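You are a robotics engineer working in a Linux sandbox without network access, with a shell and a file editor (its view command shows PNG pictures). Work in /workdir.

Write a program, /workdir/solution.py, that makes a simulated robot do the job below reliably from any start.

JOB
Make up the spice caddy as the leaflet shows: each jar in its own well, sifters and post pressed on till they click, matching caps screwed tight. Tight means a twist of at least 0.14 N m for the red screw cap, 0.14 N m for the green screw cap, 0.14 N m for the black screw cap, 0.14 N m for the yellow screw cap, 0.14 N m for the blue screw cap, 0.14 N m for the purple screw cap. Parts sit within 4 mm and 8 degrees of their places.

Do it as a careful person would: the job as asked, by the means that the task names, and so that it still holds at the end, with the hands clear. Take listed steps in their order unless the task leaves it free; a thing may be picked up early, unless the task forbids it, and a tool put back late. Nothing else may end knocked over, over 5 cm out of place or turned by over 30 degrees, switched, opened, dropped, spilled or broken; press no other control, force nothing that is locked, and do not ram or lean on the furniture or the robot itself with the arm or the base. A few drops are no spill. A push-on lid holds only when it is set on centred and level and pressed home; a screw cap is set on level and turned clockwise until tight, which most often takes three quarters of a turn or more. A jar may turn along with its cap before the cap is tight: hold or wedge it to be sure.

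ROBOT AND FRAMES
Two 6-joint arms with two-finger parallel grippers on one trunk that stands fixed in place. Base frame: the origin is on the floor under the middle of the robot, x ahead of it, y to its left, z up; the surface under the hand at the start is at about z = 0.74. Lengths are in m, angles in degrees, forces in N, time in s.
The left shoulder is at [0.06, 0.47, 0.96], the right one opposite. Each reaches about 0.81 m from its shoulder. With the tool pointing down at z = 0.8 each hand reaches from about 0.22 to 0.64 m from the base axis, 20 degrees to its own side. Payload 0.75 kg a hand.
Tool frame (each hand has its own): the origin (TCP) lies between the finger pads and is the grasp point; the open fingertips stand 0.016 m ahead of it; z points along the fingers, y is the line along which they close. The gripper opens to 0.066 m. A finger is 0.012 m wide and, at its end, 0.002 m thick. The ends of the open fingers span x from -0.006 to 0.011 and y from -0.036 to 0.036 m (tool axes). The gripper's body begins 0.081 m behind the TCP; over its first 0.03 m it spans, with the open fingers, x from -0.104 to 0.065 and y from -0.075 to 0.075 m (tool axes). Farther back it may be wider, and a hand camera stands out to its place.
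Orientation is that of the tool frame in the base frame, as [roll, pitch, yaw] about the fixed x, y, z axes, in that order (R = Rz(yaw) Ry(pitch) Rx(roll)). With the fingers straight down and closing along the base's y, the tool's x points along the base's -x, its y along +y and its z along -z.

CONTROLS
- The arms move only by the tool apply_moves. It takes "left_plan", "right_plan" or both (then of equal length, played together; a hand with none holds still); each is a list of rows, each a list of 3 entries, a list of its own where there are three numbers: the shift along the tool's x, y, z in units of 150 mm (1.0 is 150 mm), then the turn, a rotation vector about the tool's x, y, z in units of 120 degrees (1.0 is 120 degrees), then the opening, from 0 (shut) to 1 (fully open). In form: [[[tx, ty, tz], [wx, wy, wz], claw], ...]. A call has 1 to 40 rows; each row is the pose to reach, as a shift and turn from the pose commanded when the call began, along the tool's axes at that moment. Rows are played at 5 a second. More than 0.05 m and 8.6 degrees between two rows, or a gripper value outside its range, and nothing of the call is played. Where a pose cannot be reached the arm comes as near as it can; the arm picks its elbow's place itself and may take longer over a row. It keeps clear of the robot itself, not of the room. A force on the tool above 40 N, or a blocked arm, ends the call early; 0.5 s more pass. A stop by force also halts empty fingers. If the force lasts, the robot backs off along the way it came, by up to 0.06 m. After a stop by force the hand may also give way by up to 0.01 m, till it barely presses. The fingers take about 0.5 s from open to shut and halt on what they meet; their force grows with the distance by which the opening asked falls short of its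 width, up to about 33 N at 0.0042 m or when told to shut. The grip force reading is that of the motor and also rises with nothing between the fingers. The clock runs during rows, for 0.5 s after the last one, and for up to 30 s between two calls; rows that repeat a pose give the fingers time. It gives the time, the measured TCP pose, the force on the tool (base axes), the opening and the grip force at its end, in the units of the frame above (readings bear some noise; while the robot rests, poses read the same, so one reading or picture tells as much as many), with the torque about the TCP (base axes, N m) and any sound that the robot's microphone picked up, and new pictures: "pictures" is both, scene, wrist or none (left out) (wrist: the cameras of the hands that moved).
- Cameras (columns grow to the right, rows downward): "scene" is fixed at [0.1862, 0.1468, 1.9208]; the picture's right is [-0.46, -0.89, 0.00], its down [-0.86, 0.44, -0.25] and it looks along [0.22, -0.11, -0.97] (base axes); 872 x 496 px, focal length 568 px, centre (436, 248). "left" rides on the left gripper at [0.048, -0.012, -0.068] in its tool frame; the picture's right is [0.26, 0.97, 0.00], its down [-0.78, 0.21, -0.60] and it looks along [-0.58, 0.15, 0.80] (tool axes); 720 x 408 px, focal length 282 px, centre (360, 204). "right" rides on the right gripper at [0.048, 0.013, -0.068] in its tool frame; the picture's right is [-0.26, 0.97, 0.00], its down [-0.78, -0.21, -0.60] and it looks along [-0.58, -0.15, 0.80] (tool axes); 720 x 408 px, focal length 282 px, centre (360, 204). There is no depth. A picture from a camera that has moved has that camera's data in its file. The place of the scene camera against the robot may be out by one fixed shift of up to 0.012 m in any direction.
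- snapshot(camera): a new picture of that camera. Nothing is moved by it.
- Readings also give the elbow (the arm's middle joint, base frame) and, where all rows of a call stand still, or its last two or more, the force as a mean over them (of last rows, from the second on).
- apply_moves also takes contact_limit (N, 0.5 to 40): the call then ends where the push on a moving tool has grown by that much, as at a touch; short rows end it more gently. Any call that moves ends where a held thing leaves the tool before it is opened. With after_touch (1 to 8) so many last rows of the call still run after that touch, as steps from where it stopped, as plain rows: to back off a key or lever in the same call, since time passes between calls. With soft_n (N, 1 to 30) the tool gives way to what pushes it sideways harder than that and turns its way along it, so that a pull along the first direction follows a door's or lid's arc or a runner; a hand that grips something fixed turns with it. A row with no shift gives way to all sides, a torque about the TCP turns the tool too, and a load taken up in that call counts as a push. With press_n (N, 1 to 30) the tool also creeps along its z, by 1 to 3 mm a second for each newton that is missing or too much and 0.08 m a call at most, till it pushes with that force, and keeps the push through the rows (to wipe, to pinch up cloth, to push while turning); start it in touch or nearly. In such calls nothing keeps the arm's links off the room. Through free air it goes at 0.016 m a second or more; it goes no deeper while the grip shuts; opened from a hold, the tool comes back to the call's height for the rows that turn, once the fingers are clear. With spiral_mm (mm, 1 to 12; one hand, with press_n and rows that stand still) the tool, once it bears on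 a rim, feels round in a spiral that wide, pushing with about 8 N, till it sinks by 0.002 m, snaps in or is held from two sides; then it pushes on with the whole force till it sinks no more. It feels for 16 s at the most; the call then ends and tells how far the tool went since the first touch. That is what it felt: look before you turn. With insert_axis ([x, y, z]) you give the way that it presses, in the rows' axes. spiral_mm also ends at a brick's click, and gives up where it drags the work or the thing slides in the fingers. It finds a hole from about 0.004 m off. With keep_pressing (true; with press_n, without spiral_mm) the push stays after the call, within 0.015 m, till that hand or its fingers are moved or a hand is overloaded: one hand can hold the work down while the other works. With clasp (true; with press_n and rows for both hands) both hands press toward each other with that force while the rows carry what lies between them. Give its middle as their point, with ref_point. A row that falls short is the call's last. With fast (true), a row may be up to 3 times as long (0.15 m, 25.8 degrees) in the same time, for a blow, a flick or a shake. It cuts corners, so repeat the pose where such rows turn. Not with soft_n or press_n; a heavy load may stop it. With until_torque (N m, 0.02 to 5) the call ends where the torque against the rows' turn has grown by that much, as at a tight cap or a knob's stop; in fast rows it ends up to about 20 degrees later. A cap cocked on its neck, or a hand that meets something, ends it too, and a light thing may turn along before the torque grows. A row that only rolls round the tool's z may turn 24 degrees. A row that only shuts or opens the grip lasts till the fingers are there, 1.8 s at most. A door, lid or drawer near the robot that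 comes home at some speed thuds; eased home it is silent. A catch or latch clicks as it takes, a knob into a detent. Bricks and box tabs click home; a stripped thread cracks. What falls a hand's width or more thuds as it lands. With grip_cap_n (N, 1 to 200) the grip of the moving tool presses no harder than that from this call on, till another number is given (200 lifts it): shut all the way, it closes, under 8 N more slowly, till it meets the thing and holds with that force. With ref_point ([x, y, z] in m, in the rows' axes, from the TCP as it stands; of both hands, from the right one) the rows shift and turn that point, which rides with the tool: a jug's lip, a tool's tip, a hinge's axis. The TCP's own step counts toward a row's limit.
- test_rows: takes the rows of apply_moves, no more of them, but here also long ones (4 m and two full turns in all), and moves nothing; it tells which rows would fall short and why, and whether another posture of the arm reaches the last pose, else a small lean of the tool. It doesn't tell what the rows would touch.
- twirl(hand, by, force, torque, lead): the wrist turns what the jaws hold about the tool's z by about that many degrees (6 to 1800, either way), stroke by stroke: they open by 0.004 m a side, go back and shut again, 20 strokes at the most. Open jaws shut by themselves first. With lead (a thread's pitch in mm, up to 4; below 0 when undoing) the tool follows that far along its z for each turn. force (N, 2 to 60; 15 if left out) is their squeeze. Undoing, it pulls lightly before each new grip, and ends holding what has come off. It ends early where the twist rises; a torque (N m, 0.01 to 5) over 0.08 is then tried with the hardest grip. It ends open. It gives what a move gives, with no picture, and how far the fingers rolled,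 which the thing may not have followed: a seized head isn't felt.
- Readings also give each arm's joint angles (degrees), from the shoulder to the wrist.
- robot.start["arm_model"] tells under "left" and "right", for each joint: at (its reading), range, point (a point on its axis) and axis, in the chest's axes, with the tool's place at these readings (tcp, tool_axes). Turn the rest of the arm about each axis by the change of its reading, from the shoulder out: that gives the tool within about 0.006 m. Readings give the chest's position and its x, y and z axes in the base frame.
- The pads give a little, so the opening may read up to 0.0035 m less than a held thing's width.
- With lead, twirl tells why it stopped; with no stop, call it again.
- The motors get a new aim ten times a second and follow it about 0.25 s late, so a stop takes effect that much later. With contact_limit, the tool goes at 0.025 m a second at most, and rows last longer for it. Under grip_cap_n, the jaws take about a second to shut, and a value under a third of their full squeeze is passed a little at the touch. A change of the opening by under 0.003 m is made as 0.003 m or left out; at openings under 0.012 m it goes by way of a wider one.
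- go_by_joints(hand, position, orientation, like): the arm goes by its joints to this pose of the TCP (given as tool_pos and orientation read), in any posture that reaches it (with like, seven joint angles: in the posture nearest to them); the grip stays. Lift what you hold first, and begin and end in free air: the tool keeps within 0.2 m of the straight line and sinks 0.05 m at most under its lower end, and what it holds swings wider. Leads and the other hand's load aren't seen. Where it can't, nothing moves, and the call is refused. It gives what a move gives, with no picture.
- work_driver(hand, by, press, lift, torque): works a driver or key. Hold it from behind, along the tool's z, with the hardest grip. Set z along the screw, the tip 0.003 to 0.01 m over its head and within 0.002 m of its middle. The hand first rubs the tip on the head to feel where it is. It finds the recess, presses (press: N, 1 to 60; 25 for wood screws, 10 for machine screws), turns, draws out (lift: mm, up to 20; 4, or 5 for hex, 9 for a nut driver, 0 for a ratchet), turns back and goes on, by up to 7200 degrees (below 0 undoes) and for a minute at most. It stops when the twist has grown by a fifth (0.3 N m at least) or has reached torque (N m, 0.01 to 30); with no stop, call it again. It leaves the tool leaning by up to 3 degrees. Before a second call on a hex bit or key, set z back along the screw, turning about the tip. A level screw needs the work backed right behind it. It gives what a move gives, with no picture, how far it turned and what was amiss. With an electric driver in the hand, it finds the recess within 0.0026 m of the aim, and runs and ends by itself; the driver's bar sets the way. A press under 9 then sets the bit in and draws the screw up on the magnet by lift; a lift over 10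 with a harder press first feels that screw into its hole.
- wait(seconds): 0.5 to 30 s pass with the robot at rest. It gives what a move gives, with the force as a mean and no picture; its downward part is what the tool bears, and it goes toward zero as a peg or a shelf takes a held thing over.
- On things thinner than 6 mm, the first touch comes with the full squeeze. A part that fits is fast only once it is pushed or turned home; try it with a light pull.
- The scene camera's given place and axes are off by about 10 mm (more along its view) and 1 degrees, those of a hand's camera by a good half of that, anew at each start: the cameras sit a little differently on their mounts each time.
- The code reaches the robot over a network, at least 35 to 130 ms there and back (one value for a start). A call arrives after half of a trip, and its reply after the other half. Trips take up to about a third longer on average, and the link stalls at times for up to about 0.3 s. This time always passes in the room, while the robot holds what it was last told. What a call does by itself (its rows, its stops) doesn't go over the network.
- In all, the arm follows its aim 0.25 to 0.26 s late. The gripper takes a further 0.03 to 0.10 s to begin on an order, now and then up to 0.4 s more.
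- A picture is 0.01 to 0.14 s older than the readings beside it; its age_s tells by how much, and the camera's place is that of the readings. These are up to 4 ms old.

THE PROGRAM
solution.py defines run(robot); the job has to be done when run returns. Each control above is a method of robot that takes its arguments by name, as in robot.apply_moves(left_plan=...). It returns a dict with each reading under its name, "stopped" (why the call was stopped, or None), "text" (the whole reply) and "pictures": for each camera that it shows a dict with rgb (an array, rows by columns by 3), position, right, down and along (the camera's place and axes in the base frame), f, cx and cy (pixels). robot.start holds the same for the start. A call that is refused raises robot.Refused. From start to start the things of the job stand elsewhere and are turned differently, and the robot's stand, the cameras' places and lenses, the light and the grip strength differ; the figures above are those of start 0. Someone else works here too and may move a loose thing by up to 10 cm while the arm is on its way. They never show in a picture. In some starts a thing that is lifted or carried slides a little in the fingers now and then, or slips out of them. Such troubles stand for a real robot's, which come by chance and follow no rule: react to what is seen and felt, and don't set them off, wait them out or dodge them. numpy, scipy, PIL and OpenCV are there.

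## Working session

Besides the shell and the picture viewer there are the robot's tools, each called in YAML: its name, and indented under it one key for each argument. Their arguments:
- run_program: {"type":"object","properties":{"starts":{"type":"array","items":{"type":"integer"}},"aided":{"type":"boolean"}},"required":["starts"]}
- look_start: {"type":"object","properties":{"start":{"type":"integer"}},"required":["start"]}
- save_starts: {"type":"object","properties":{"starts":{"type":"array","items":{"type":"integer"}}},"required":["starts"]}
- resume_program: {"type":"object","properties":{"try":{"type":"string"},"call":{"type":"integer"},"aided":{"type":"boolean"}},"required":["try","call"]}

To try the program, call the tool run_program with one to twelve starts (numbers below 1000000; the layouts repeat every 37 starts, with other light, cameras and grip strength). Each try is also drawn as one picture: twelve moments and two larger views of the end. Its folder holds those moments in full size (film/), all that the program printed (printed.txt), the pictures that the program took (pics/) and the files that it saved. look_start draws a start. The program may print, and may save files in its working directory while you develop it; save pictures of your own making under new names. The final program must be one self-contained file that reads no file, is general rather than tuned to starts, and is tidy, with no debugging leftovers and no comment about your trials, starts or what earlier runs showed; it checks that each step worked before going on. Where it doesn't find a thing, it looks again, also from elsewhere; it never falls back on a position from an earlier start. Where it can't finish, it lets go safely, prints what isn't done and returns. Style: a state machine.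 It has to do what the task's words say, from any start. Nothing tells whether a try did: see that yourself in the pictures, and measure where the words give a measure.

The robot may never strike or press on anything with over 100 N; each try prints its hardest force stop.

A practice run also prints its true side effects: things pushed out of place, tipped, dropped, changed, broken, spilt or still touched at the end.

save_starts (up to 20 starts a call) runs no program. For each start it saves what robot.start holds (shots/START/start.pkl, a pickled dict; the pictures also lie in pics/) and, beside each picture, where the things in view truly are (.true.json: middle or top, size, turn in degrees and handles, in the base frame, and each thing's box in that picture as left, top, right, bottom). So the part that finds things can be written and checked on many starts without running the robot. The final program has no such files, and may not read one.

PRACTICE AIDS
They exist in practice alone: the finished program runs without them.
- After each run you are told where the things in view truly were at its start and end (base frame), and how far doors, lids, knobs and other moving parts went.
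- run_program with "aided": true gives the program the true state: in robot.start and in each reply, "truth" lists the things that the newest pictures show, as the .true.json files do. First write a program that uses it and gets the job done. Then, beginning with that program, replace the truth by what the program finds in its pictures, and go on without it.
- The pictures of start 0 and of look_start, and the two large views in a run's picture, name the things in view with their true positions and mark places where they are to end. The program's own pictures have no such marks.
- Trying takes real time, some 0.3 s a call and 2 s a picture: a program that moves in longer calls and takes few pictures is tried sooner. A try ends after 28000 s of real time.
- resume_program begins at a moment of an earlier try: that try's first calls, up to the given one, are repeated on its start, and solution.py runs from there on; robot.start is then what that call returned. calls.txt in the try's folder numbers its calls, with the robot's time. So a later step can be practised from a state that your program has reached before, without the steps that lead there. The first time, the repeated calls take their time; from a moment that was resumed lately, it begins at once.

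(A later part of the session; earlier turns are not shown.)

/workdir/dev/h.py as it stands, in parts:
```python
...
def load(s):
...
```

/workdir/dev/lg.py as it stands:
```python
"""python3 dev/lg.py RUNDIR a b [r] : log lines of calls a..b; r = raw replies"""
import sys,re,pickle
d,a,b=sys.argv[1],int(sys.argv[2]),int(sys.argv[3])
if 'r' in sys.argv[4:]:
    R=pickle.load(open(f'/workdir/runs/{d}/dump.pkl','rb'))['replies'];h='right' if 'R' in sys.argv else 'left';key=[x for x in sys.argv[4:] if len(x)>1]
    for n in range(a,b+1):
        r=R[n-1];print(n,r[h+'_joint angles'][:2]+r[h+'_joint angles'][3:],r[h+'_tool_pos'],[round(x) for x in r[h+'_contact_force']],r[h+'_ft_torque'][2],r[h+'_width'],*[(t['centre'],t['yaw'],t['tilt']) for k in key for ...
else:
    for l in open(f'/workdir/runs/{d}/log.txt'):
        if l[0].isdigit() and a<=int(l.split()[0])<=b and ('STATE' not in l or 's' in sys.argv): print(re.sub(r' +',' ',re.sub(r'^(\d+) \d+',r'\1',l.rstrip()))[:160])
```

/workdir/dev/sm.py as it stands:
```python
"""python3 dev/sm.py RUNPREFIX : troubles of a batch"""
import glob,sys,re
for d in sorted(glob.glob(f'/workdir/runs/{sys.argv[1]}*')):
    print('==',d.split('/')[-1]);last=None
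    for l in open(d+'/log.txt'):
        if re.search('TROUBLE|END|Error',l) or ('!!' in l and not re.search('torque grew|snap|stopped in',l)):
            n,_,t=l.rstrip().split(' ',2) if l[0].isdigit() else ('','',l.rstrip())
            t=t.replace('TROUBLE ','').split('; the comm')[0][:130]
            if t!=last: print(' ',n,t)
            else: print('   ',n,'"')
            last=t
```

run_program:
  starts: [312,313,314,315,316,317,318,319,320,321,322,323]

```text
start 312: the program ran to its end; ended at 1955 s after 1331 calls; force stops 0; side effects: none; picture: runs/030_start312/film.png
truly, at the start (base frame, m): spice caddy middle [0.48, 0.007, 0.769], turned -104.0 degrees; square paprika jar middle [0.32, 0.213, 0.792], turned -48.0 degrees; square thyme jar middle [0.633, 0.381, 0.762], turned 112.0 degrees; square mustard jar middle [0.443, 0.448, 0.802], turned -78.0 degrees; square salt jar middle [0.337, 0.383, 0.802], turned -159.0 degrees; square onion jar middle [0.235, 0.486, 0.802], turned 154.0 degrees; sifter middle [0.669, -0.265, 0.746], turned 40.0 degrees; red screw cap middle [0.451, -0.201, 0.763], turned -8.0 degrees; green screw cap middle [0.302, -0.229, 0.763], turned -175.0 degrees; sifter middle [0.367, -0.45, 0.746], turned -2.0 degrees; black screw cap middle [0.509, -0.396, 0.763], turned -4.0 degrees; sifter middle [0.324, 0.104, 0.746], turned -1.0 degrees; yellow screw cap middle [0.449, -0.365, 0.763], turned -90.0 degrees; sifter middle [0.296, -0.338, 0.756], turned 45.0 degrees; blue screw cap middle [0.587, -0.284, 0.759], turned 28.0 degrees; sifter middle [0.298, -0.165, 0.753], turned -158.0 degrees
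truly, at the end (base frame, m): spice caddy middle [0.382, 0.104, 0.769], turned -104.0 degrees; square paprika jar middle [0.357, 0.193, 0.802], turned -17.0 degrees; square thyme jar middle [0.338, 0.115, 0.802], turned 73.0 degrees; square pepper jar middle [0.318, 0.038, 0.802], turned -106.0 degrees; square mustard jar middle [0.446, 0.171, 0.802], turned 164.0 degrees; square salt jar middle [0.427, 0.093, 0.802], turned 73.0 degrees; square onion jar middle [0.408, 0.016, 0.802], turned 163.0 degrees; red screw cap middle [0.357, 0.193, 0.847], turned 132.0 degrees; green screw cap middle [0.338, 0.115, 0.847], turned 178.0 degrees; black screw cap middle [0.318, 0.038, 0.847], turned -136.0 degrees; yellow screw cap middle [0.446, 0.171, 0.847], turned 165.0 degrees; blue screw cap middle [0.427, 0.093, 0.847], turned -107.0 degrees; purple screw cap middle [0.408, 0.016, 0.847], turned -122.0 degrees; carrying post middle [0.382, 0.104, 0.847], turned 41.0 degrees; slate board middle [0.393, 0.395, 0.745], turned -85.0 degrees; tea light middle [0.35, -0.617, 0.748], turned -90.0 degrees

start 313: the program ran to its end; ended at 2097 s after 1499 calls; force stops 0; side effects: none; picture: runs/030_start313/film.png
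truly, at the start (base frame, m): spice caddy middle [0.58, 0.038, 0.769], turned -78.0 degrees; square paprika jar middle [0.641, 0.294, 0.802], turned -169.0 degrees; square thyme jar middle [0.57, 0.23, 0.792], turned -8.0 degrees; square pepper jar middle [0.359, 0.166, 0.792], turned -36.0 degrees; square mustard jar middle [0.54, 0.437, 0.802], turned -81.0 degrees; square salt jar middle [0.622, 0.479, 0.802], turned 13.0 degrees; square onion jar middle [0.393, 0.492, 0.802], turned -88.0 degrees; sifter middle [0.356, -0.193, 0.756], turned 77.0 degrees; red screw cap middle [0.701, -0.301, 0.753], turned 63.0 degrees; sifter middle [0.367, -0.06, 0.746], turned -86.0 degrees; green screw cap middle [0.688, -0.43, 0.753], turned 156.0 degrees; sifter middle [0.606, -0.482, 0.746], turned -170.0 degrees; black screw cap middle [0.466, -0.359, 0.763], turned 102.0 degrees; sifter middle [0.537, -0.235, 0.756], turned 12.0 degrees; yellow screw cap middle [0.546, -0.369, 0.763], turned -90.0 degrees; sifter middle [0.362, -0.31, 0.756], turned -5.0 degrees
truly, at the end (base frame, m): spice caddy middle [0.401, 0.135, 0.769], turned -89.0 degrees; square paprika jar middle [0.354, 0.215, 0.802], turned 88.0 degrees; square thyme jar middle [0.355, 0.135, 0.802], turned -92.0 degrees; square pepper jar middle [0.356, 0.055, 0.802], turned -92.0 degrees; square mustard jar middle [0.446, 0.216, 0.802], turned 178.0 degrees; square salt jar middle [0.447, 0.135, 0.802], turned -92.0 degrees; square onion jar middle [0.448, 0.056, 0.802], turned -92.0 degrees; red screw cap middle [0.354, 0.215, 0.847], turned -125.0 degrees; green screw cap middle [0.355, 0.135, 0.847], turned 14.0 degrees; black screw cap middle [0.356, 0.055, 0.847], turned -34.0 degrees; yellow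 screw cap middle [0.446, 0.216, 0.847], turned 178.0 degrees; blue screw cap middle [0.447, 0.135, 0.847], turned -167.0 degrees; purple screw cap middle [0.448, 0.056, 0.847], turned 87.0 degrees; carrying post middle [0.401, 0.135, 0.847], turned -113.0 degrees; slate board middle [0.486, 0.387, 0.745], turned -88.0 degrees; tea light middle [0.45, -0.617, 0.748], turned -90.0 degrees

start 314: the program ran to its end; ended at 2075 s after 1500 calls; force stops 0; side effects: none; picture: runs/030_start314/film.png
truly, at the start (base frame, m): spice caddy middle [0.528, 0.113, 0.769], turned -91.0 degrees; square paprika jar middle [0.306, 0.194, 0.792], turned -138.0 degrees; square thyme jar middle [0.335, 0.412, 0.802], turned -163.0 degrees; square pepper jar middle [0.296, 0.647, 0.762], turned 35.0 degrees; square mustard jar middle [0.493, 0.503, 0.802], turned -82.0 degrees; square salt jar middle [0.329, 0.279, 0.792], turned 159.0 degrees; square onion jar middle [0.629, 0.523, 0.792], turned 14.0 degrees; sifter middle [0.45, -0.061, 0.746], turned 43.0 degrees; red screw cap middle [0.364, -0.244, 0.763], turned -8.0 degrees; sifter middle [0.52, -0.42, 0.746], turned -132.0 degrees; green screw cap middle [0.508, -0.191, 0.763], turned 25.0 degrees; sifter middle [0.579, -0.339, 0.756], turned -11.0 degrees; black screw cap middle [0.546, -0.1, 0.753], turned 18.0 degrees; sifter middle [0.317, -0.062, 0.746], turned -73.0 degrees; sifter middle [0.62, -0.072, 0.746], turned 111.0 degrees; blue screw cap middle [0.672, -0.162, 0.753], turned 22.0 degrees
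truly, at the end (base frame, m): spice caddy middle [0.45, 0.18, 0.769], turned -92.0 degrees; square paprika jar middle [0.407, 0.261, 0.802], turned 175.0 degrees; square thyme jar middle [0.404, 0.182, 0.802], turned 175.0 degrees; square pepper jar middle [0.401, 0.102, 0.802], turned -95.0 degrees; square mustard jar middle [0.499, 0.258, 0.802], turned 175.0 degrees; square salt jar middle [0.496, 0.178, 0.802], turned -94.0 degrees; square onion jar middle [0.493, 0.098, 0.802], turned -93.0 degrees; red screw cap middle [0.407, 0.261, 0.847], turned -126.0 degrees; green screw cap middle [0.404, 0.182, 0.847], turned -105.0 degrees; black screw cap middle [0.401, 0.102, 0.847], turned -171.0 degrees; yellow screw cap middle [0.499, 0.258, 0.847], turned 161.0 degrees; blue screw cap middle [0.496, 0.178, 0.847], turned -25.0 degrees; purple screw cap middle [0.493, 0.098, 0.847], turned 102.0 degrees; carrying post middle [0.45, 0.18, 0.847], turned -129.0 degrees; slate board middle [0.438, 0.454, 0.745], turned -89.0 degrees; tea light middle [0.4, -0.567, 0.748], turned -90.0 degrees

start 315: the program ran to its end; ended at 1964 s after 1417 calls; force stops 0; side effects: none; picture: runs/030_start315/film.png
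truly, at the start (base frame, m): spice caddy middle [0.519, 0.119, 0.769], turned -87.0 degrees; square paprika jar middle [0.449, 0.371, 0.802], turned 84.0 degrees; square thyme jar middle [0.605, 0.351, 0.802], turned -11.0 degrees; square pepper jar middle [0.31, 0.28, 0.792], turned -4.0 degrees; square mustard jar middle [0.501, 0.502, 0.802], turned -80.0 degrees; square salt jar middle [0.312, 0.539, 0.802], turned -41.0 degrees; square onion jar middle [0.497, 0.597, 0.792], turned -65.0 degrees; sifter middle [0.355, 0.138, 0.746], turned -41.0 degrees; red screw cap middle [0.592, -0.175, 0.763], turned 13.0 degrees; sifter middle [0.329, -0.198, 0.756], turned 172.0 degrees; green screw cap middle [0.396, -0.4, 0.753], turned -131.0 degrees; sifter middle [0.466, -0.127, 0.756], turned 129.0 degrees; black screw cap middle [0.627, -0.404, 0.753], turned 2.0 degrees; sifter middle [0.324, -0.41, 0.746], turned 173.0 degrees; yellow screw cap middle [0.501, -0.307, 0.763], turned -88.0 degrees; sifter middle [0.346, 0.018, 0.746], turned 78.0 degrees
truly, at the end (base frame, m): spice caddy middle [0.444, 0.176, 0.769], turned -87.0 degrees; square paprika jar middle [0.393, 0.254, 0.802], turned 0.0 degrees; square thyme jar middle [0.398, 0.174, 0.802], turned -180.0 degrees; square pepper jar middle [0.402, 0.094, 0.802], turned -90.0 degrees; square mustard jar middle [0.485, 0.259, 0.802], turned -89.0 degrees; square salt jar middle [0.49, 0.179, 0.802], turned -90.0 degrees; square onion jar middle [0.494, 0.099, 0.802], turned -90.0 degrees; red screw cap middle [0.393, 0.254, 0.847], turned -104.0 degrees; green screw cap middle [0.398, 0.174, 0.847], turned 124.0 degrees; black screw cap middle [0.402, 0.094, 0.847], turned -111.0 degrees; yellow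 screw cap middle [0.485, 0.259, 0.847], turned 166.0 degrees; blue screw cap middle [0.49, 0.179, 0.847], turned 73.0 degrees; purple screw cap middle [0.494, 0.099, 0.847], turned 74.0 degrees; carrying post middle [0.444, 0.176, 0.847], turned 0.0 degrees; slate board middle [0.449, 0.451, 0.745], turned -87.0 degrees; tea light middle [0.4, -0.567, 0.748], turned -90.0 degrees

start 316: the program ran to its end; ended at 2134 s after 1461 calls; force stops 0; side effects: none; picture: runs/030_start316/film.png
truly, at the start (base frame, m): spice caddy middle [0.521, 0.097, 0.769], turned -93.0 degrees; square paprika jar middle [0.318, 0.621, 0.762], turned -68.0 degrees; square thyme jar middle [0.575, 0.275, 0.792], turned -35.0 degrees; square pepper jar middle [0.42, 0.576, 0.795], turned -30.0 degrees; square mustard jar middle [0.51, 0.475, 0.802], turned -83.0 degrees; square salt jar middle [0.501, 0.386, 0.802], turned -119.0 degrees; square onion jar middle [0.361, 0.159, 0.792], turned 11.0 degrees; sifter middle [0.354, -0.23, 0.756], turned 159.0 degrees; red screw cap middle [0.659, -0.359, 0.753], turned -87.0 degrees; sifter middle [0.356, 0.029, 0.746], turned 10.0 degrees; green screw cap middle [0.553, -0.189, 0.763], turned -3.0 degrees; sifter middle [0.319, -0.354, 0.756], turned 28.0 degrees; black screw cap middle [0.385, -0.389, 0.753], turned -81.0 degrees; sifter middle [0.702, -0.151, 0.746], turned -76.0 degrees; yellow screw cap middle [0.496, -0.319, 0.763], turned -90.0 degrees; sifter middle [0.486, -0.082, 0.746], turned -88.0 degrees
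truly, at the end (base frame, m): spice caddy middle [0.41, 0.134, 0.769], turned -92.0 degrees; square paprika jar middle [0.367, 0.216, 0.802], turned -95.0 degrees; square thyme jar middle [0.364, 0.136, 0.802], turned -95.0 degrees; square pepper jar middle [0.36, 0.056, 0.802], turned 175.0 degrees; square mustard jar middle [0.459, 0.212, 0.802], turned 175.0 degrees; square salt jar middle [0.456, 0.132, 0.802], turned 85.0 degrees; square onion jar middle [0.452, 0.052, 0.802], turned 85.0 degrees; red screw cap middle [0.367, 0.216, 0.847], turned 160.0 degrees; green screw cap middle [0.364, 0.136, 0.847], turned -139.0 degrees; black screw cap middle [0.36, 0.056, 0.847], turned 85.0 degrees; yellow screw cap middle [0.459, 0.212, 0.847], turned 144.0 degrees; blue screw cap middle [0.456, 0.132, 0.847], turned -80.0 degrees; purple screw cap middle [0.452, 0.052, 0.847], turned -31.0 degrees; carrying post middle [0.41, 0.134, 0.847], turned 3.0 degrees; slate board middle [0.455, 0.427, 0.745], turned -90.0 degrees; tea light middle [0.4, -0.567, 0.748], turned -90.0 degrees

start 317: the program ran to its end; ended at 2101 s after 1522 calls; force stops 0; side effects: none; picture: runs/030_start317/film.png
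truly, at the start (base frame, m): spice caddy middle [0.505, 0.092, 0.769], turned -90.0 degrees; square paprika jar middle [0.313, 0.185, 0.792], turned 91.0 degrees; square thyme jar middle [0.524, 0.302, 0.792], turned -141.0 degrees; square pepper jar middle [0.701, 0.463, 0.762], turned -75.0 degrees; square mustard jar middle [0.504, 0.502, 0.802], turned -90.0 degrees; square salt jar middle [0.519, 0.375, 0.802], turned -117.0 degrees; square onion jar middle [0.38, 0.264, 0.792], turned 43.0 degrees; sifter middle [0.601, -0.247, 0.756], turned 165.0 degrees; red screw cap middle [0.678, -0.281, 0.753], turned 13.0 degrees; sifter middle [0.328, -0.434, 0.746], turned -137.0 degrees; green screw cap middle [0.339, -0.019, 0.753], turned 119.0 degrees; sifter middle [0.521, -0.085, 0.746], turned 123.0 degrees; black screw cap middle [0.621, -0.408, 0.753], turned -32.0 degrees; sifter middle [0.468, -0.427, 0.746], turned -151.0 degrees; yellow screw cap middle [0.496, -0.319, 0.763], turned -90.0 degrees; sifter middle [0.298, -0.092, 0.746], turned 15.0 degrees
truly, at the end (base frame, m): spice caddy middle [0.443, 0.165, 0.769], turned -91.0 degrees; square paprika jar middle [0.398, 0.246, 0.802], turned -4.0 degrees; square thyme jar middle [0.397, 0.166, 0.802], turned 86.0 degrees; square pepper jar middle [0.395, 0.086, 0.802], turned -94.0 degrees; square mustard jar middle [0.49, 0.244, 0.802], turned 176.0 degrees; square salt jar middle [0.489, 0.164, 0.802], turned -4.0 degrees; square onion jar middle [0.487, 0.084, 0.802], turned 86.0 degrees; red screw cap middle [0.398, 0.246, 0.847], turned -65.0 degrees; green screw cap middle [0.397, 0.166, 0.847], turned -54.0 degrees; black screw cap middle [0.395, 0.086, 0.847], turned -170.0 degrees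; yellow screw cap middle [0.49, 0.244, 0.847], turned 116.0 degrees; blue screw cap middle [0.489, 0.164, 0.847], turned 145.0 degrees; purple screw cap middle [0.487, 0.084, 0.847], turned 34.0 degrees; carrying post middle [0.443, 0.165, 0.847], turned 177.0 degrees; slate board middle [0.444, 0.461, 0.745], turned -97.0 degrees; tea light middle [0.4, -0.567, 0.748], turned -90.0 degrees

start 318: the program ran to its end; ended at 2165 s after 1527 calls; force stops 0; side effects: none; picture: runs/030_start318/film.png
truly, at the start (base frame, m): spice caddy middle [0.505, 0.042, 0.769], turned -90.0 degrees; square paprika jar middle [0.534, 0.221, 0.792], turned -177.0 degrees; square thyme jar middle [0.626, 0.214, 0.792], turned -71.0 degrees; square pepper jar middle [0.415, 0.468, 0.802], turned -117.0 degrees; square mustard jar middle [0.506, 0.459, 0.802], turned -77.0 degrees; square salt jar middle [0.308, 0.593, 0.762], turned -84.0 degrees; square onion jar middle [0.34, 0.174, 0.792], turned -13.0 degrees; sifter middle [0.616, -0.127, 0.746], turned -126.0 degrees; red screw cap middle [0.527, -0.301, 0.763], turned 33.0 degrees; sifter middle [0.326, -0.059, 0.746], turned 75.0 degrees; green screw cap middle [0.663, -0.385, 0.753], turned 13.0 degrees; sifter middle [0.489, -0.131, 0.746], turned -152.0 degrees; black screw cap middle [0.408, -0.424, 0.759], turned -69.0 degrees; sifter middle [0.376, -0.298, 0.756], turned -111.0 degrees; yellow screw cap middle [0.496, -0.369, 0.763], turned -90.0 degrees; sifter middle [0.507, -0.46, 0.746], turned -109.0 degrees
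truly, at the end (base frame, m): spice caddy middle [0.398, 0.137, 0.769], turned -90.0 degrees; square paprika jar middle [0.352, 0.217, 0.802], turned 177.0 degrees; square thyme jar middle [0.352, 0.137, 0.802], turned -3.0 degrees; square pepper jar middle [0.351, 0.057, 0.802], turned 178.0 degrees; square mustard jar middle [0.444, 0.217, 0.802], turned -93.0 degrees; square salt jar middle [0.444, 0.137, 0.802], turned -3.0 degrees; square onion jar middle [0.443, 0.057, 0.802], turned -2.0 degrees; red screw cap middle [0.352, 0.217, 0.847], turned -78.0 degrees; green screw cap middle [0.352, 0.137, 0.847], turned -94.0 degrees; black screw cap middle [0.351, 0.057, 0.847], turned -106.0 degrees; yellow screw cap middle [0.444, 0.217, 0.847], turned 162.0 degrees; blue screw cap middle [0.444, 0.137, 0.847], turned -169.0 degrees; purple screw cap middle [0.443, 0.057, 0.847], turned -78.0 degrees; carrying post middle [0.398, 0.137, 0.847], turned -101.0 degrees; slate board middle [0.456, 0.406, 0.745], turned -84.0 degrees; tea light middle [0.4, -0.617, 0.748], turned -90.0 degrees

start 319: the program ran to its end; ended at 2196 s after 1570 calls; force stops 0; side effects: none; picture: runs/030_start319/film.png
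truly, at the start (base frame, m): spice caddy middle [0.528, 0.04, 0.769], turned -91.0 degrees; square paprika jar middle [0.334, 0.088, 0.792], turned -167.0 degrees; square thyme jar middle [0.339, 0.219, 0.762], turned 20.0 degrees; square pepper jar middle [0.478, 0.542, 0.792], turned -79.0 degrees; square mustard jar middle [0.528, 0.443, 0.802], turned -89.0 degrees; square salt jar middle [0.397, 0.226, 0.792], turned 60.0 degrees; square onion jar middle [0.596, 0.315, 0.802], turned -58.0 degrees; sifter middle [0.338, -0.247, 0.756], turned -102.0 degrees; red screw cap middle [0.369, -0.059, 0.753], turned 13.0 degrees; sifter middle [0.504, -0.492, 0.746], turned 150.0 degrees; green screw cap middle [0.421, -0.206, 0.763], turned 123.0 degrees; sifter middle [0.489, -0.135, 0.746], turned 69.0 degrees; black screw cap middle [0.402, -0.426, 0.759], turned 43.0 degrees; sifter middle [0.376, 0.014, 0.746], turned 76.0 degrees; yellow screw cap middle [0.496, -0.369, 0.763], turned -90.0 degrees; sifter middle [0.295, -0.128, 0.746], turned 83.0 degrees
truly, at the end (base frame, m): spice caddy middle [0.414, 0.138, 0.769], turned -91.0 degrees; square paprika jar middle [0.37, 0.219, 0.802], turned 176.0 degrees; square thyme jar middle [0.368, 0.139, 0.802], turned 176.0 degrees; square pepper jar middle [0.366, 0.059, 0.802], turned 176.0 degrees; square mustard jar middle [0.461, 0.217, 0.802], turned 176.0 degrees; square salt jar middle [0.46, 0.137, 0.802], turned 176.0 degrees; square onion jar middle [0.458, 0.058, 0.802], turned -94.0 degrees; red screw cap middle [0.37, 0.219, 0.847], turned -169.0 degrees; green screw cap middle [0.368, 0.139, 0.847], turned -34.0 degrees; black screw cap middle [0.366, 0.059, 0.847], turned -21.0 degrees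; yellow screw cap middle [0.461, 0.217, 0.847], turned 176.0 degrees; blue screw cap middle [0.46, 0.137, 0.847], turned 117.0 degrees; purple screw cap middle [0.458, 0.058, 0.847], turned -170.0 degrees; carrying post middle [0.414, 0.138, 0.847], turned -43.0 degrees; slate board middle [0.467, 0.401, 0.745], turned -95.0 degrees; tea light middle [0.4, -0.617, 0.748], turned -90.0 degrees

start 320: the program ran to its end; ended at 2105 s after 1555 calls; force stops 0; side effects: none; picture: runs/030_start320/film.png
truly, at the start (base frame, m): spice caddy middle [0.535, 0.075, 0.769], turned -69.0 degrees; square paprika jar middle [0.34, 0.528, 0.792], turned 170.0 degrees; square thyme jar middle [0.352, 0.186, 0.762], turned 5.0 degrees; square pepper jar middle [0.505, 0.532, 0.796], turned 135.0 degrees; square mustard jar middle [0.538, 0.427, 0.802], turned -85.0 degrees; square salt jar middle [0.345, 0.403, 0.802], turned -122.0 degrees; square onion jar middle [0.634, 0.3, 0.802], turned 60.0 degrees; sifter middle [0.448, -0.203, 0.756], turned -96.0 degrees; red screw cap middle [0.532, -0.225, 0.763], turned -60.0 degrees; sifter middle [0.361, -0.063, 0.746], turned -17.0 degrees; green screw cap middle [0.701, -0.409, 0.753], turned 140.0 degrees; sifter middle [0.445, -0.358, 0.756], turned -42.0 degrees; black screw cap middle [0.44, -0.448, 0.753], turned -147.0 degrees; sifter middle [0.705, -0.205, 0.746], turned 97.0 degrees; yellow screw cap middle [0.546, -0.369, 0.763], turned -90.0 degrees; sifter middle [0.631, -0.244, 0.756], turned -169.0 degrees
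truly, at the end (base frame, m): spice caddy middle [0.4, 0.13, 0.769], turned -88.0 degrees; square paprika jar middle [0.351, 0.208, 0.802], turned 90.0 degrees; square thyme jar middle [0.354, 0.128, 0.802], turned 180.0 degrees; square pepper jar middle [0.358, 0.048, 0.802], turned 0.0 degrees; square mustard jar middle [0.442, 0.211, 0.802], turned -180.0 degrees; square salt jar middle [0.446, 0.132, 0.802], turned 180.0 degrees; square onion jar middle [0.449, 0.052, 0.802], turned 0.0 degrees; red screw cap middle [0.351, 0.208, 0.847], turned -45.0 degrees; green screw cap middle [0.354, 0.128, 0.847], turned -30.0 degrees; black screw cap middle [0.358, 0.048, 0.847], turned 60.0 degrees; yellow screw cap middle [0.442, 0.211, 0.847], turned 150.0 degrees; blue screw cap middle [0.446, 0.132, 0.847], turned -78.0 degrees; purple screw cap middle [0.449, 0.052, 0.847], turned 38.0 degrees; carrying post middle [0.4, 0.13, 0.847], turned 41.0 degrees; slate board middle [0.481, 0.382, 0.745], turned -92.0 degrees; tea light middle [0.45, -0.617, 0.748], turned -90.0 degrees

start 321: the program ran to its end; ended at 2120 s after 1522 calls; force stops 0; side effects: none; picture: runs/030_start321/film.png
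truly, at the start (base frame, m): spice caddy middle [0.514, 0.045, 0.769], turned -97.0 degrees; square paprika jar middle [0.379, 0.593, 0.762], turned -143.0 degrees; square thyme jar middle [0.337, 0.449, 0.802], turned -33.0 degrees; square pepper jar middle [0.651, 0.426, 0.792], turned -76.0 degrees; square mustard jar middle [0.484, 0.45, 0.802], turned -81.0 degrees; square salt jar middle [0.511, 0.226, 0.762], turned 26.0 degrees; square onion jar middle [0.342, 0.119, 0.792], turned 138.0 degrees; sifter middle [0.306, -0.468, 0.746], turned 93.0 degrees; red screw cap middle [0.421, -0.291, 0.763], turned 88.0 degrees; sifter middle [0.631, -0.216, 0.752], turned -160.0 degrees; green screw cap middle [0.493, -0.183, 0.763], turned 31.0 degrees; sifter middle [0.511, -0.485, 0.746], turned -45.0 degrees; black screw cap middle [0.636, -0.422, 0.758], turned -97.0 degrees; sifter middle [0.603, -0.137, 0.746], turned -109.0 degrees; yellow screw cap middle [0.496, -0.369, 0.763], turned -90.0 degrees; sifter middle [0.353, -0.244, 0.756], turned 104.0 degrees
truly, at the end (base frame, m): spice caddy middle [0.398, 0.125, 0.769], turned -97.0 degrees; square paprika jar middle [0.362, 0.21, 0.802], turned -9.0 degrees; square thyme jar middle [0.353, 0.13, 0.802], turned -100.0 degrees; square pepper jar middle [0.343, 0.051, 0.802], turned 170.0 degrees; square mustard jar middle [0.453, 0.199, 0.802], turned 170.0 degrees; square salt jar middle [0.444, 0.12, 0.802], turned 81.0 degrees; square onion jar middle [0.435, 0.04, 0.802], turned 171.0 degrees; red screw cap middle [0.362, 0.21, 0.847], turned -98.0 degrees; green screw cap middle [0.353, 0.13, 0.847], turned -113.0 degrees; black screw cap middle [0.343, 0.051, 0.847], turned 155.0 degrees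; yellow screw cap middle [0.453, 0.199, 0.847], turned 123.0 degrees; blue screw cap middle [0.444, 0.12, 0.847], turned 6.0 degrees; purple screw cap middle [0.435, 0.04, 0.847], turned 65.0 degrees; carrying post middle [0.398, 0.125, 0.847], turned 13.0 degrees; slate board middle [0.431, 0.4, 0.745], turned -88.0 degrees; tea light middle [0.4, -0.617, 0.748], turned -90.0 degrees

start 322: the program ran to its end; ended at 2350 s after 1589 calls; force stops 0; side effects: none; picture: runs/030_start322/film.png
truly, at the start (base frame, m): spice caddy middle [0.533, 0.079, 0.769], turned -97.0 degrees; square paprika jar middle [0.368, 0.169, 0.792], turned 137.0 degrees; square thyme jar middle [0.46, 0.397, 0.802], turned 58.0 degrees; square pepper jar middle [0.357, 0.468, 0.802], turned 17.0 degrees; square mustard jar middle [0.548, 0.474, 0.802], turned -72.0 degrees; square salt jar middle [0.359, 0.001, 0.792], turned -169.0 degrees; square onion jar middle [0.579, 0.238, 0.782], turned -101.0 degrees; sifter middle [0.449, -0.205, 0.756], turned -18.0 degrees; red screw cap middle [0.671, -0.125, 0.753], turned 92.0 degrees; sifter middle [0.64, -0.377, 0.756], turned 78.0 degrees; green screw cap middle [0.71, -0.336, 0.753], turned 103.0 degrees; sifter middle [0.446, -0.405, 0.756], turned -31.0 degrees; black screw cap middle [0.63, -0.464, 0.753], turned 21.0 degrees; sifter middle [0.531, -0.166, 0.752], turned 54.0 degrees; yellow screw cap middle [0.546, -0.369, 0.763], turned -90.0 degrees; sifter middle [0.428, -0.122, 0.746], turned -64.0 degrees
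truly, at the end (base frame, m): spice caddy middle [0.402, 0.136, 0.769], turned -90.0 degrees; square paprika jar middle [0.356, 0.216, 0.802], turned 177.0 degrees; square thyme jar middle [0.356, 0.137, 0.802], turned -3.0 degrees; square pepper jar middle [0.356, 0.057, 0.802], turned -93.0 degrees; square mustard jar middle [0.448, 0.216, 0.802], turned 177.0 degrees; square salt jar middle [0.448, 0.136, 0.802], turned 177.0 degrees; square onion jar middle [0.448, 0.057, 0.802], turned 177.0 degrees; red screw cap middle [0.356, 0.216, 0.847], turned 45.0 degrees; green screw cap middle [0.356, 0.137, 0.847], turned 133.0 degrees; black screw cap middle [0.356, 0.056, 0.847], turned -107.0 degrees; yellow screw cap middle [0.448, 0.216, 0.847], turned 163.0 degrees; blue screw cap middle [0.448, 0.136, 0.847], turned -93.0 degrees; purple screw cap middle [0.448, 0.057, 0.847], turned -17.0 degrees; carrying post middle [0.402, 0.136, 0.847], turned -16.0 degrees; slate board middle [0.504, 0.417, 0.745], turned -79.0 degrees; tea light middle [0.45, -0.617, 0.748], turned -90.0 degrees

start 323: the program ran to its end; ended at 2149 s after 1532 calls; force stops 0; side effects: none; picture: runs/030_start323/film.png
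truly, at the start (base frame, m): spice caddy middle [0.517, 0.073, 0.769], turned -90.0 degrees; square paprika jar middle [0.307, 0.266, 0.792], turned -19.0 degrees; square thyme jar middle [0.407, 0.555, 0.802], turned 69.0 degrees; square pepper jar middle [0.507, 0.273, 0.792], turned 19.0 degrees; square mustard jar middle [0.498, 0.504, 0.802], turned -81.0 degrees; square salt jar middle [0.336, 0.537, 0.802], turned -132.0 degrees; square onion jar middle [0.401, 0.408, 0.802], turned 10.0 degrees; sifter middle [0.372, 0.015, 0.746], turned -23.0 degrees; red screw cap middle [0.565, -0.204, 0.763], turned 12.0 degrees; sifter middle [0.54, -0.119, 0.753], turned -11.0 degrees; green screw cap middle [0.62, -0.102, 0.753], turned 11.0 degrees; sifter middle [0.742, -0.326, 0.746], turned -100.0 degrees; black screw cap middle [0.585, -0.413, 0.753], turned 155.0 degrees; sifter middle [0.319, -0.397, 0.746], turned 9.0 degrees; yellow screw cap middle [0.496, -0.319, 0.763], turned -90.0 degrees; sifter middle [0.508, -0.444, 0.746], turned 33.0 degrees
truly, at the end (base frame, m): spice caddy middle [0.443, 0.163, 0.769], turned -92.0 degrees; square paprika jar middle [0.401, 0.245, 0.802], turned -95.0 degrees; square thyme jar middle [0.397, 0.165, 0.802], turned 85.0 degrees; square pepper jar middle [0.394, 0.085, 0.802], turned -95.0 degrees; square mustard jar middle [0.493, 0.241, 0.802], turned 175.0 degrees; square salt jar middle [0.489, 0.161, 0.802], turned -95.0 degrees; square onion jar middle [0.486, 0.081, 0.802], turned -5.0 degrees; red screw cap middle [0.401, 0.245, 0.847], turned -112.0 degrees; green screw cap middle [0.397, 0.165, 0.847], turned -36.0 degrees; black screw cap middle [0.394, 0.085, 0.847], turned 25.0 degrees;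 yellow screw cap middle [0.492, 0.241, 0.847], turned 157.0 degrees; blue screw cap middle [0.489, 0.161, 0.847], turned -111.0 degrees; purple screw cap middle [0.486, 0.081, 0.847], turned 55.0 degrees; carrying post middle [0.443, 0.163, 0.847], turned -63.0 degrees; tea light middle [0.4, -0.567, 0.748], turned -90.0 degrees; slate board middle [0.446, 0.453, 0.745], turned -88.0 degrees
```

```bash
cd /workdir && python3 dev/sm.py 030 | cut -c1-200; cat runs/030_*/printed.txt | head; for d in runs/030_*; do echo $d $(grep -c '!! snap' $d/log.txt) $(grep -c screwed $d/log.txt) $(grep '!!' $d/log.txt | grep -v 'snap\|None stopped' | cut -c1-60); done
```

```text
== 030_start312
  391 thyme jar the arm fell short
  1331 END real 2123 cpu 164 rss 224
== 030_start313
  1499 END real 2247 cpu 142 rss 215
== 030_start314
  1500 END real 2195 cpu 178 rss 230
== 030_start315
  1417 END real 2146 cpu 164 rss 211
== 030_start316
  593 pepper sifter the pepper sifter is not where it was
  1461 END real 2283 cpu 164 rss 213
== 030_start317
  1408 post the post is not where it was
  1459 post stopped in row 1 (left hand): the held thing left the tool
  1522 END real 2242 cpu 163 rss 215
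== 030_start318
  1527 END real 2282 cpu 186 rss 263
== 030_start319
  938 paprika cap the paprika cap is not down on its jar
  1363 pepper cap the pepper cap is not to be seen on its jar
  1570 END real 2342 cpu 169 rss 214
== 030_start320
  1267 thyme cap the arm fell short
  1451 paprika cap the paprika cap is not to be seen on its jar
  1555 END real 2174 cpu 138 rss 214
== 030_start321
  531 salt sifter the salt sifter is not where it was
  1522 END real 2220 cpu 166 rss 210
== 030_start322
  1589 END real 2413 cpu 159 rss 331
== 030_start323
  256 mustard jar the mustard jar is not where it was
  1532 END real 2235 cpu 177 rss 220
runs/030_start312 7 6
runs/030_start313 7 6
runs/030_start314 7 6
runs/030_start315 7 6
runs/030_start316 7 6
runs/030_start317 7 6
runs/030_start318 7 6
runs/030_start319 7 7
runs/030_start320 7 6
runs/030_start321 7 6
runs/030_start322 7 6
runs/030_start323 7 6
```

```bash
cd /workdir && python3 dev/lg.py 030_start312 380 400 | cut -c1-420; echo; python3 dev/lg.py 030_start320 1258 1272 | cut -c1-420
```

```text
384 creep 37.7/1.0 24.3/3.0 16.4/1.8 1.7/4.2 1.2/0.8 -2.7/1.1 [-4. 0. 1.]
385 grip 0.0429
387 hold thyme jar p1.0/1.0 o0.61/21 w1 [0.6389 0.3881 0.7627] t79.7 #71 slid [ 3.7 -10.4 2. -4.9 -1.3 17. ] 0.0429
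388 creep -0.5/3.0 [-10. 1. 2.]
391 short [-0.1 -4.4 7.1 0.1 -6.6 0.1] time: 608.0
391 TROUBLE thyme jar the arm fell short
394 plans thyme jar [(9.1, 'left', -90, False)]
399 update thyme jar p2.0/2.0 o0.86/80 w2 [0.634 0.3852 0.7607] t89.5 #73 moved [-3.7 -3.8 2.8]

1260 creep 13.2/1.7 6.2/1.7 2.6/2.4 0.7/2.1 [-3. -4. 5.]
1265 update thyme cap p1.0/1.0 o0.90/54 w1 [ 0.3299 -0.082 0.7534] t0.5 #223 moved [-0. -0.2 0.4]
1265 plans thyme cap [(0.5, 'left', 10, True)]
1267 short [-1.1 4.7 -8.5 0.9 4.3 -0.7] time: 1724.9
1267 TROUBLE thyme cap the arm fell short
1269 plans thyme cap [(0.8, 'left', 20, True)]
```

```bash
cd /workdir && python3 dev/lg.py 030_start319 870 985 | grep -v twist | cut -c1-170; echo; python3 dev/lg.py 030_start319 1340 1385 | grep -v twist| cut -c1-170; echo;  python3 dev/lg.py 030_start320 1430 1470 | grep -v twist| cut -c1-170
```

```text
870 hold paprika cap p1.0/1.0 o0.76/33 w1 [0.3669 0.2196 0.8896] t0.6 #168 slid [-0. -0.1 0.2 0.2 -0.1 -0.3] 0.0443
873 creep 6.0/1.1 2.7/0.2 -0.7/0.8 [ 0. -1. 3.]
875 creep 2.0/0.5 -0.2/0.8 [ 2. -0. 2.]
878 creep 5.7/0.5 2.7/0.2 -0.1/0.1 [-0. -0. 3.]
886 update paprika cap p2.0/2.0 o0.76/85 w2 [0.3657 0.22 0.8511] t0.3 #170 moved [-1.5 0.2 -0.3]
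886 check paprika cap [ 1.4 -1.4 0.3] False
891 update paprika cap p1.0/1.0 o0.64/50 w1 [0.3661 0.2198 0.8515] t1.3 #171 moved [ 0.7 -0.3 0.4]
898 creep 18.4/1.1 7.2/0.3 2.1/0.5 -2.1/1.8 -2.0/1.4 -3.2/1.4 -3.1/0.5 [-2. 2. 0.]
900 creep -2.2/1.6 -2.2/0.2 [ 0. -0. -2.]
901 grip 0.0443
907 update paprika cap p1.0/1.0 o0.55/50 w1 [0.3661 0.2199 0.8486] t0.9 #172 moved [-0.1 0.2 -0.2]
909 creep 3.0/1.4 0.5/0.7 [ 0. -1. 2.]
910 grip 0.0448
912 !! None stopped in row 23 (left hand): the torque grew by the amount asked; the commanded pose is now the measured one
922 update paprika cap p1.0/1.0 o0.61/49 w1 [0.3665 0.2204 0.8467] t0.6 #173 moved [ 0.3 0.4 -0. ]
923 creep 0.6/1.2 [-1. 0. -0.]
924 grip 0.0448
938 update paprika cap p2.0/2.0 o0.80/70 w2 [0.3649 0.2205 0.846 ] t6.0 #174 moved [-3. -0.2 -0.6]
938 screwed paprika cap aside 3.5 high -6.4 tilt 6.0
938 TROUBLE paprika cap the paprika cap is not down on its jar
944 update paprika cap p2.0/2.0 o0.78/80 w2 [0.3657 0.2205 0.8466] t3.3 #175 moved [1.4 0.2 0.5]
944 check paprika cap [ 2.1 -5.9 3.3] True
948 update paprika cap p1.0/1.0 o0.64/51 w1 [0.3673 0.2201 0.8474] t1.9 #176 moved [ 2.7 -0.3 0.8]
952 creep 16.3/0.7 6.5/0.6 2.4/0.5 -0.5/0.5 [-0. -2. 1.]
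953 grip 0.0448
964 update paprika cap p1.2/1.5 o0.62/77 w2 [0.3663 0.2207 0.8469] t2.4 #177 moved [-1.4 1.4 -0.4]
964 screwed paprika cap aside 1.8 high -5.6 tilt 2.4
964 plans onion cap [(4.2, 'right', 0, False)]
969 update onion cap p2.0/2.0 o0.90/105 w2 [ 0.3126 -0.3505 0.763 ] t0.5 #178 moved [ 0.4 -0.6 0. ]
973 creep 27.2/1.0 10.6/0.9 3.6/0.4 -0.4/0.5 [1. 1. 2.]
974 grip 0.0448
976 hold onion cap p1.0/1.0 o0.74/31 w1 [ 0.3141 -0.3496 0.7893] t0.8 #180 slid [ 0.2 0.2 0.1 -0.3 0.1 -0.9] 0.0448
978 hold onion cap p1.0/1.0 o0.72/31 w1 [ 0.2812 -0.0609 0.7748] t1.3 #181 slid [ 0.2 0. -0.2 -0.1 0. 0.2] 0.0448
981 creep 7.7/2.3 1.3/2.1 0.4/1.9 [-3. -6. 4.]

1342 creep 18.3/3.4 10.7/1.7 8.1/1.6 6.5/1.2 4.7/1.6 3.2/0.7 2.0/0.7 0.5/1.0 [ 2. -2. 2.]
1343 grip 0.044
1349 update pepper cap p1.0/1.0 o0.60/48 w1 [0.3641 0.0596 0.8483] t0.8 #244 moved [ 0.1 0. -0.4]
1349 creep [ 0. -1. 1.]
1350 grip 0.0443
1352 !! None stopped in row 23 (left hand): the torque grew by the amount asked; the commanded pose is now the measured one
1363 update pepper cap p0.0/1.0 o0.00/0 w0 [0.3642 0.0594 0.8464] t0.0 #246 moved [ 0. 0. -0.]
1363 TROUBLE pepper cap the pepper cap is not to be seen on its jar
1371 update pepper cap p2.0/2.0 o0.70/109 w2 [0.3629 0.0616 0.8465] t1.3 #247 moved [-1.1 2. 0.1]
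1371 check pepper cap [ 1.6 -5.4 1.3] True
1375 update pepper cap p1.0/1.0 o0.51/51 w1 [0.363 0.0607 0.8477] t1.8 #248 moved [-0. -1.1 1.2]
1379 creep 16.2/0.6 7.3/0.4 2.7/0.5 -0.9/1.1 [-2. 1. 1.]
1380 grip 0.044

1431 creep 17.3/1.0 7.5/1.1 3.9/0.6 0.6/2.1 -1.7/1.8 -1.6/0.9 [-2. 2. 0.]
1432 grip 0.0448
1438 update paprika cap p1.0/1.0 o0.65/49 w1 [0.3508 0.207 0.8495] t1.0 #251 moved [-0.3 1.3 -0.4]
1442 creep -0.9/1.4 -0.7/2.1 -0.9/1.3 -0.5/0.2 [-2. 0. -1.]
1443 grip 0.0447
1445 !! None stopped in row 24 (left hand): the torque grew by the amount asked; the commanded pose is now the measured one
1451 update paprika cap p0.0/1.0 o0.00/0 w0 [0.351 0.207 0.8476] t0.0 #253 moved [0. 0. 0.]
1451 TROUBLE paprika cap the paprika cap is not to be seen on its jar
1459 update paprika cap p2.0/2.0 o0.65/86 w2 [0.3501 0.2072 0.847 ] t1.9 #254 moved [-1.2 -0.2 -0.6]
1459 check paprika cap [ 1. -5.1 1.9] True
1463 update paprika cap p1.0/1.0 o0.65/52 w1 [0.3508 0.2072 0.8476] t1.2 #255 moved [1.2 0.2 0.6]
1467 creep 10.7/0.6 4.9/0.4 2.2/0.2 -0.2/0.1 [-1. 0. 2.]
1468 grip 0.0448
```

```bash
cd /workdir && grep -A14 "^391 .*short" runs/030_start312/log.txt | cut -c1-250; grep -A8 "^1267 .*short" runs/030_start320/log.txt | cut -c1-250; python3 - <<'E'
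import pickle
for d,a,b in (('030_start312',384,393),('030_start320',1262,1270)):
    x=pickle.load(open(f'runs/{d}/dump.pkl','rb'))
    for n in range(a,b):
        r=x['replies'][n-1];print(n,r['time'],r['left_tool_pos'],r['left_joint angles'],r['left_contact_force'],r['left_width'],r['stopped'],[k for k in r if 'short' in k or 'note' in k])
E
sed -n '388,392p' runs/030_start312/calls.txt | cut -c1-300;  sed -n '1265,1269p' runs/030_start320/calls.txt | cut -c1-300
```

```text
391 608 short [-0.1 -4.4  7.1  0.1 -6.6  0.1] time: 608.0
left_tool_pos: [0.6344, 0.3844, 0.8558]
left_orientation: [-175.6, -3.5, -157.1]
left_contact_force: [14.2, -2.2, -0.9]
left_ft_torque: [-0.05, -0.04, 0.09]
left_width: 0.0549
left_gripper_force: 0.0
left_joint angles: [6.6, 57.0, 0.0, 36.5, 5.6, 87.4, 29.2]
left_elbow: [0.342, 0.4371, 1
391 608 TROUBLE thyme jar the arm fell short
391 608 STATE recover thyme jar left
394 611 STATE choose thyme jar left
394 611 STATE plan thyme jar left
394 611 plans thyme jar [(9.1, 'left', -90, False)]
394 611 STATE approach thyme jar left
399 624  update thyme jar p2.0/2.0 o0.86/80 w2 [0.634  0.3852 0.7607] t89.5 #73 moved [-3.7 -3.8  2.8]
400 625 STATE take thyme jar left
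409 634   creep 59.0/1.8 42.1/1.1 27.8/3.0 18.1/3.9 10.8/1.5 5.3/1.4 1.7/1.2 1.6/1.0 -0.3/0.9 [ 3. -0.  2.]
410 635  grip 0.0433
411 637 STATE deliver thyme jar left
412 638  hold thyme jar p0.5/0.5 o0.64/18 w1 [0.6338 0.3842 0.7827] t89.7 #75 slid [ 1.9  0.1  1.2  0.7  0.5 -1.7] 0.0433
415 652  hold thyme jar p0.5/0.5 o0.71/20 w1 [0.5205 0.3998 0.7999] t90.5 #79 slid [ 0.4 -0.6  0.5  0.1 -0.2 -0.1] 0.0433
415 652 STATE set_down thyme jar left
420 657   creep 13.4/0.1 6.9/0.9 2.5/0.7 1.2/0.6 1.0/0.7 [-6.  3.  6.]
1267 1725 short [-1.1  4.7 -8.5  0.9  4.3 -0.7] time: 1724.9
left_tool_pos: [0.3258, -0.111, 0.8189]
left_orientation: [177.5, 10.5, 110.8]
left_contact_force: [-2.7, 7.1, 1.1]
left_ft_torque: [0.0, -0.05, 0.06]
left_width: 0.0657
left_gripper_force: 0.1
left_joint angles: [66.0, 70.3, 0.0, 17.7, -1.9, 81.4, -2.9]
left_elbow: [0.183, 0.1941, 1.00
1267 1725 TROUBLE thyme cap the arm fell short
1267 1725 STATE recover thyme cap left
1269 1727 STATE choose thyme cap left
1269 1727 STATE plan thyme cap left
1269 1727 plans thyme cap [(0.8, 'left', 20, True)]
1269 1727 STATE approach thyme cap left
1273 1733  update thyme cap p2.0/2.0 o0.93/111 w2 [ 0.3296 -0.0824  0.7535] t0.5 #224 moved [-0.3 -0.4  0.1]
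1273 1733 STATE take thyme cap left
1277 1737   creep 26.3/0.6 10.1/0.6 3.3/0.3 -0.8/0.9 [-3.  7.  2.]
384 596.6 [0.6373, 0.3846, 0.7602] [6.7, 64.4, 0.0, 40.4, 5.3, 76.2, 28.5] [-4.1, 0.1, 1.3] 0.0659 None []
385 598.2 [0.6361, 0.3846, 0.7577] [6.7, 64.7, 0.0, 40.2, 5.2, 76.4, 28.3] [5.1, -1.1, 4.2] 0.0429 None []
386 599.7 [0.6358, 0.3841, 0.7803] [6.7, 62.8, 0.0, 39.7, 5.3, 79.0, 28.2] [7.1, -0.3, -3.3] 0.0444 None []
387 601.0 [0.6368, 0.385, 0.7819] [6.7, 62.6, 0.0, 39.7, 5.0, 78.9, 28.2] [3.0, -0.1, -4.3] 0.0429 None []
388 604.1 [0.6317, 0.3833, 0.7846] [6.6, 71.0, 0.0, 22.8, 5.8, 93.3, 29.4] [-10.5, 1.0, 1.8] 0.0429 None []
389 605.1 [0.6373, 0.3829, 0.7834] [6.6, 68.4, 0.0, 28.1, 5.7, 88.0, 29.3] [12.6, -1.5, -1.0] 0.0429 None []
390 606.2 [0.6362, 0.3831, 0.7838] [6.6, 68.4, 0.0, 27.9, 5.7, 88.5, 29.3] [-2.1, 0.8, -2.4] 0.0549 None []
391 608.0 [0.6344, 0.3844, 0.8558] [6.6, 57.0, 0.0, 36.5, 5.6, 87.4, 29.2] [14.2, -2.2, -0.9] 0.0549 None []
392 608.9 [0.6333, 0.3846, 0.8573] [6.6, 56.9, 0.0, 36.5, 5.5, 87.8, 29.2] [12.5, -1.5, -0.3] 0.0549 None []
1262 1711.9 [0.294, 0.4412, 1.0286] [7.6, -23.9, 0.0, 119.7, -0.7, 83.0, 9.8] [3.3, -0.2, -0.9] 0.0657 None []
1263 1713.3 [0.2939, 0.4412, 1.0286] [7.6, -23.9, 0.0, 119.7, -0.7, 83.0, 9.8] [1.7, -1.0, -0.2] 0.0657 None []
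1264 1714.9 [0.2939, 0.4412, 1.0286] [7.6, -23.9, 0.0, 119.7, -0.7, 83.0, 9.8] [0.8, -1.2, 0.6] 0.0657 None []
1265 1715.7 [0.2939, 0.4412, 1.0286] [7.6, -23.9, 0.0, 119.7, -0.7, 83.0, 9.8] [2.2, -0.3, -0.1] 0.0657 None []
1266 1720.7 [0.2938, 0.4413, 1.0287] [7.6, -24.0, 0.0, 119.7, -0.7, 83.0, 9.8] [1.8, -1.0, 0.5] 0.0657 None []
1267 1724.9 [0.3258, -0.111, 0.8189] [66.0, 70.3, 0.0, 17.7, -1.9, 81.4, -2.9] [-2.7, 7.1, 1.1] 0.0657 None []
1268 1725.9 [0.3262, -0.1111, 0.8136] [66.0, 71.1, 0.0, 17.2, -1.9, 81.3, -3.3] [1.9, -5.1, -0.9] 0.0657 None []
1269 1726.7 [0.3255, -0.1091, 0.8047] [66.0, 70.5, 0.0, 19.9, -1.9, 79.7, -3.5] [0.0, 1.1, -1.2] 0.0657 None []
388 604.1 s apply_moves
389 605.1 s apply_moves
390 606.2 s apply_moves
391 608.0 s apply_moves
392 608.9 s apply_moves
1265 1715.7 s apply_moves
1266 1720.7 s apply_moves
1267 1724.9 s apply_moves
1268 1725.9 s apply_moves
1269 1726.7 s apply_moves
```

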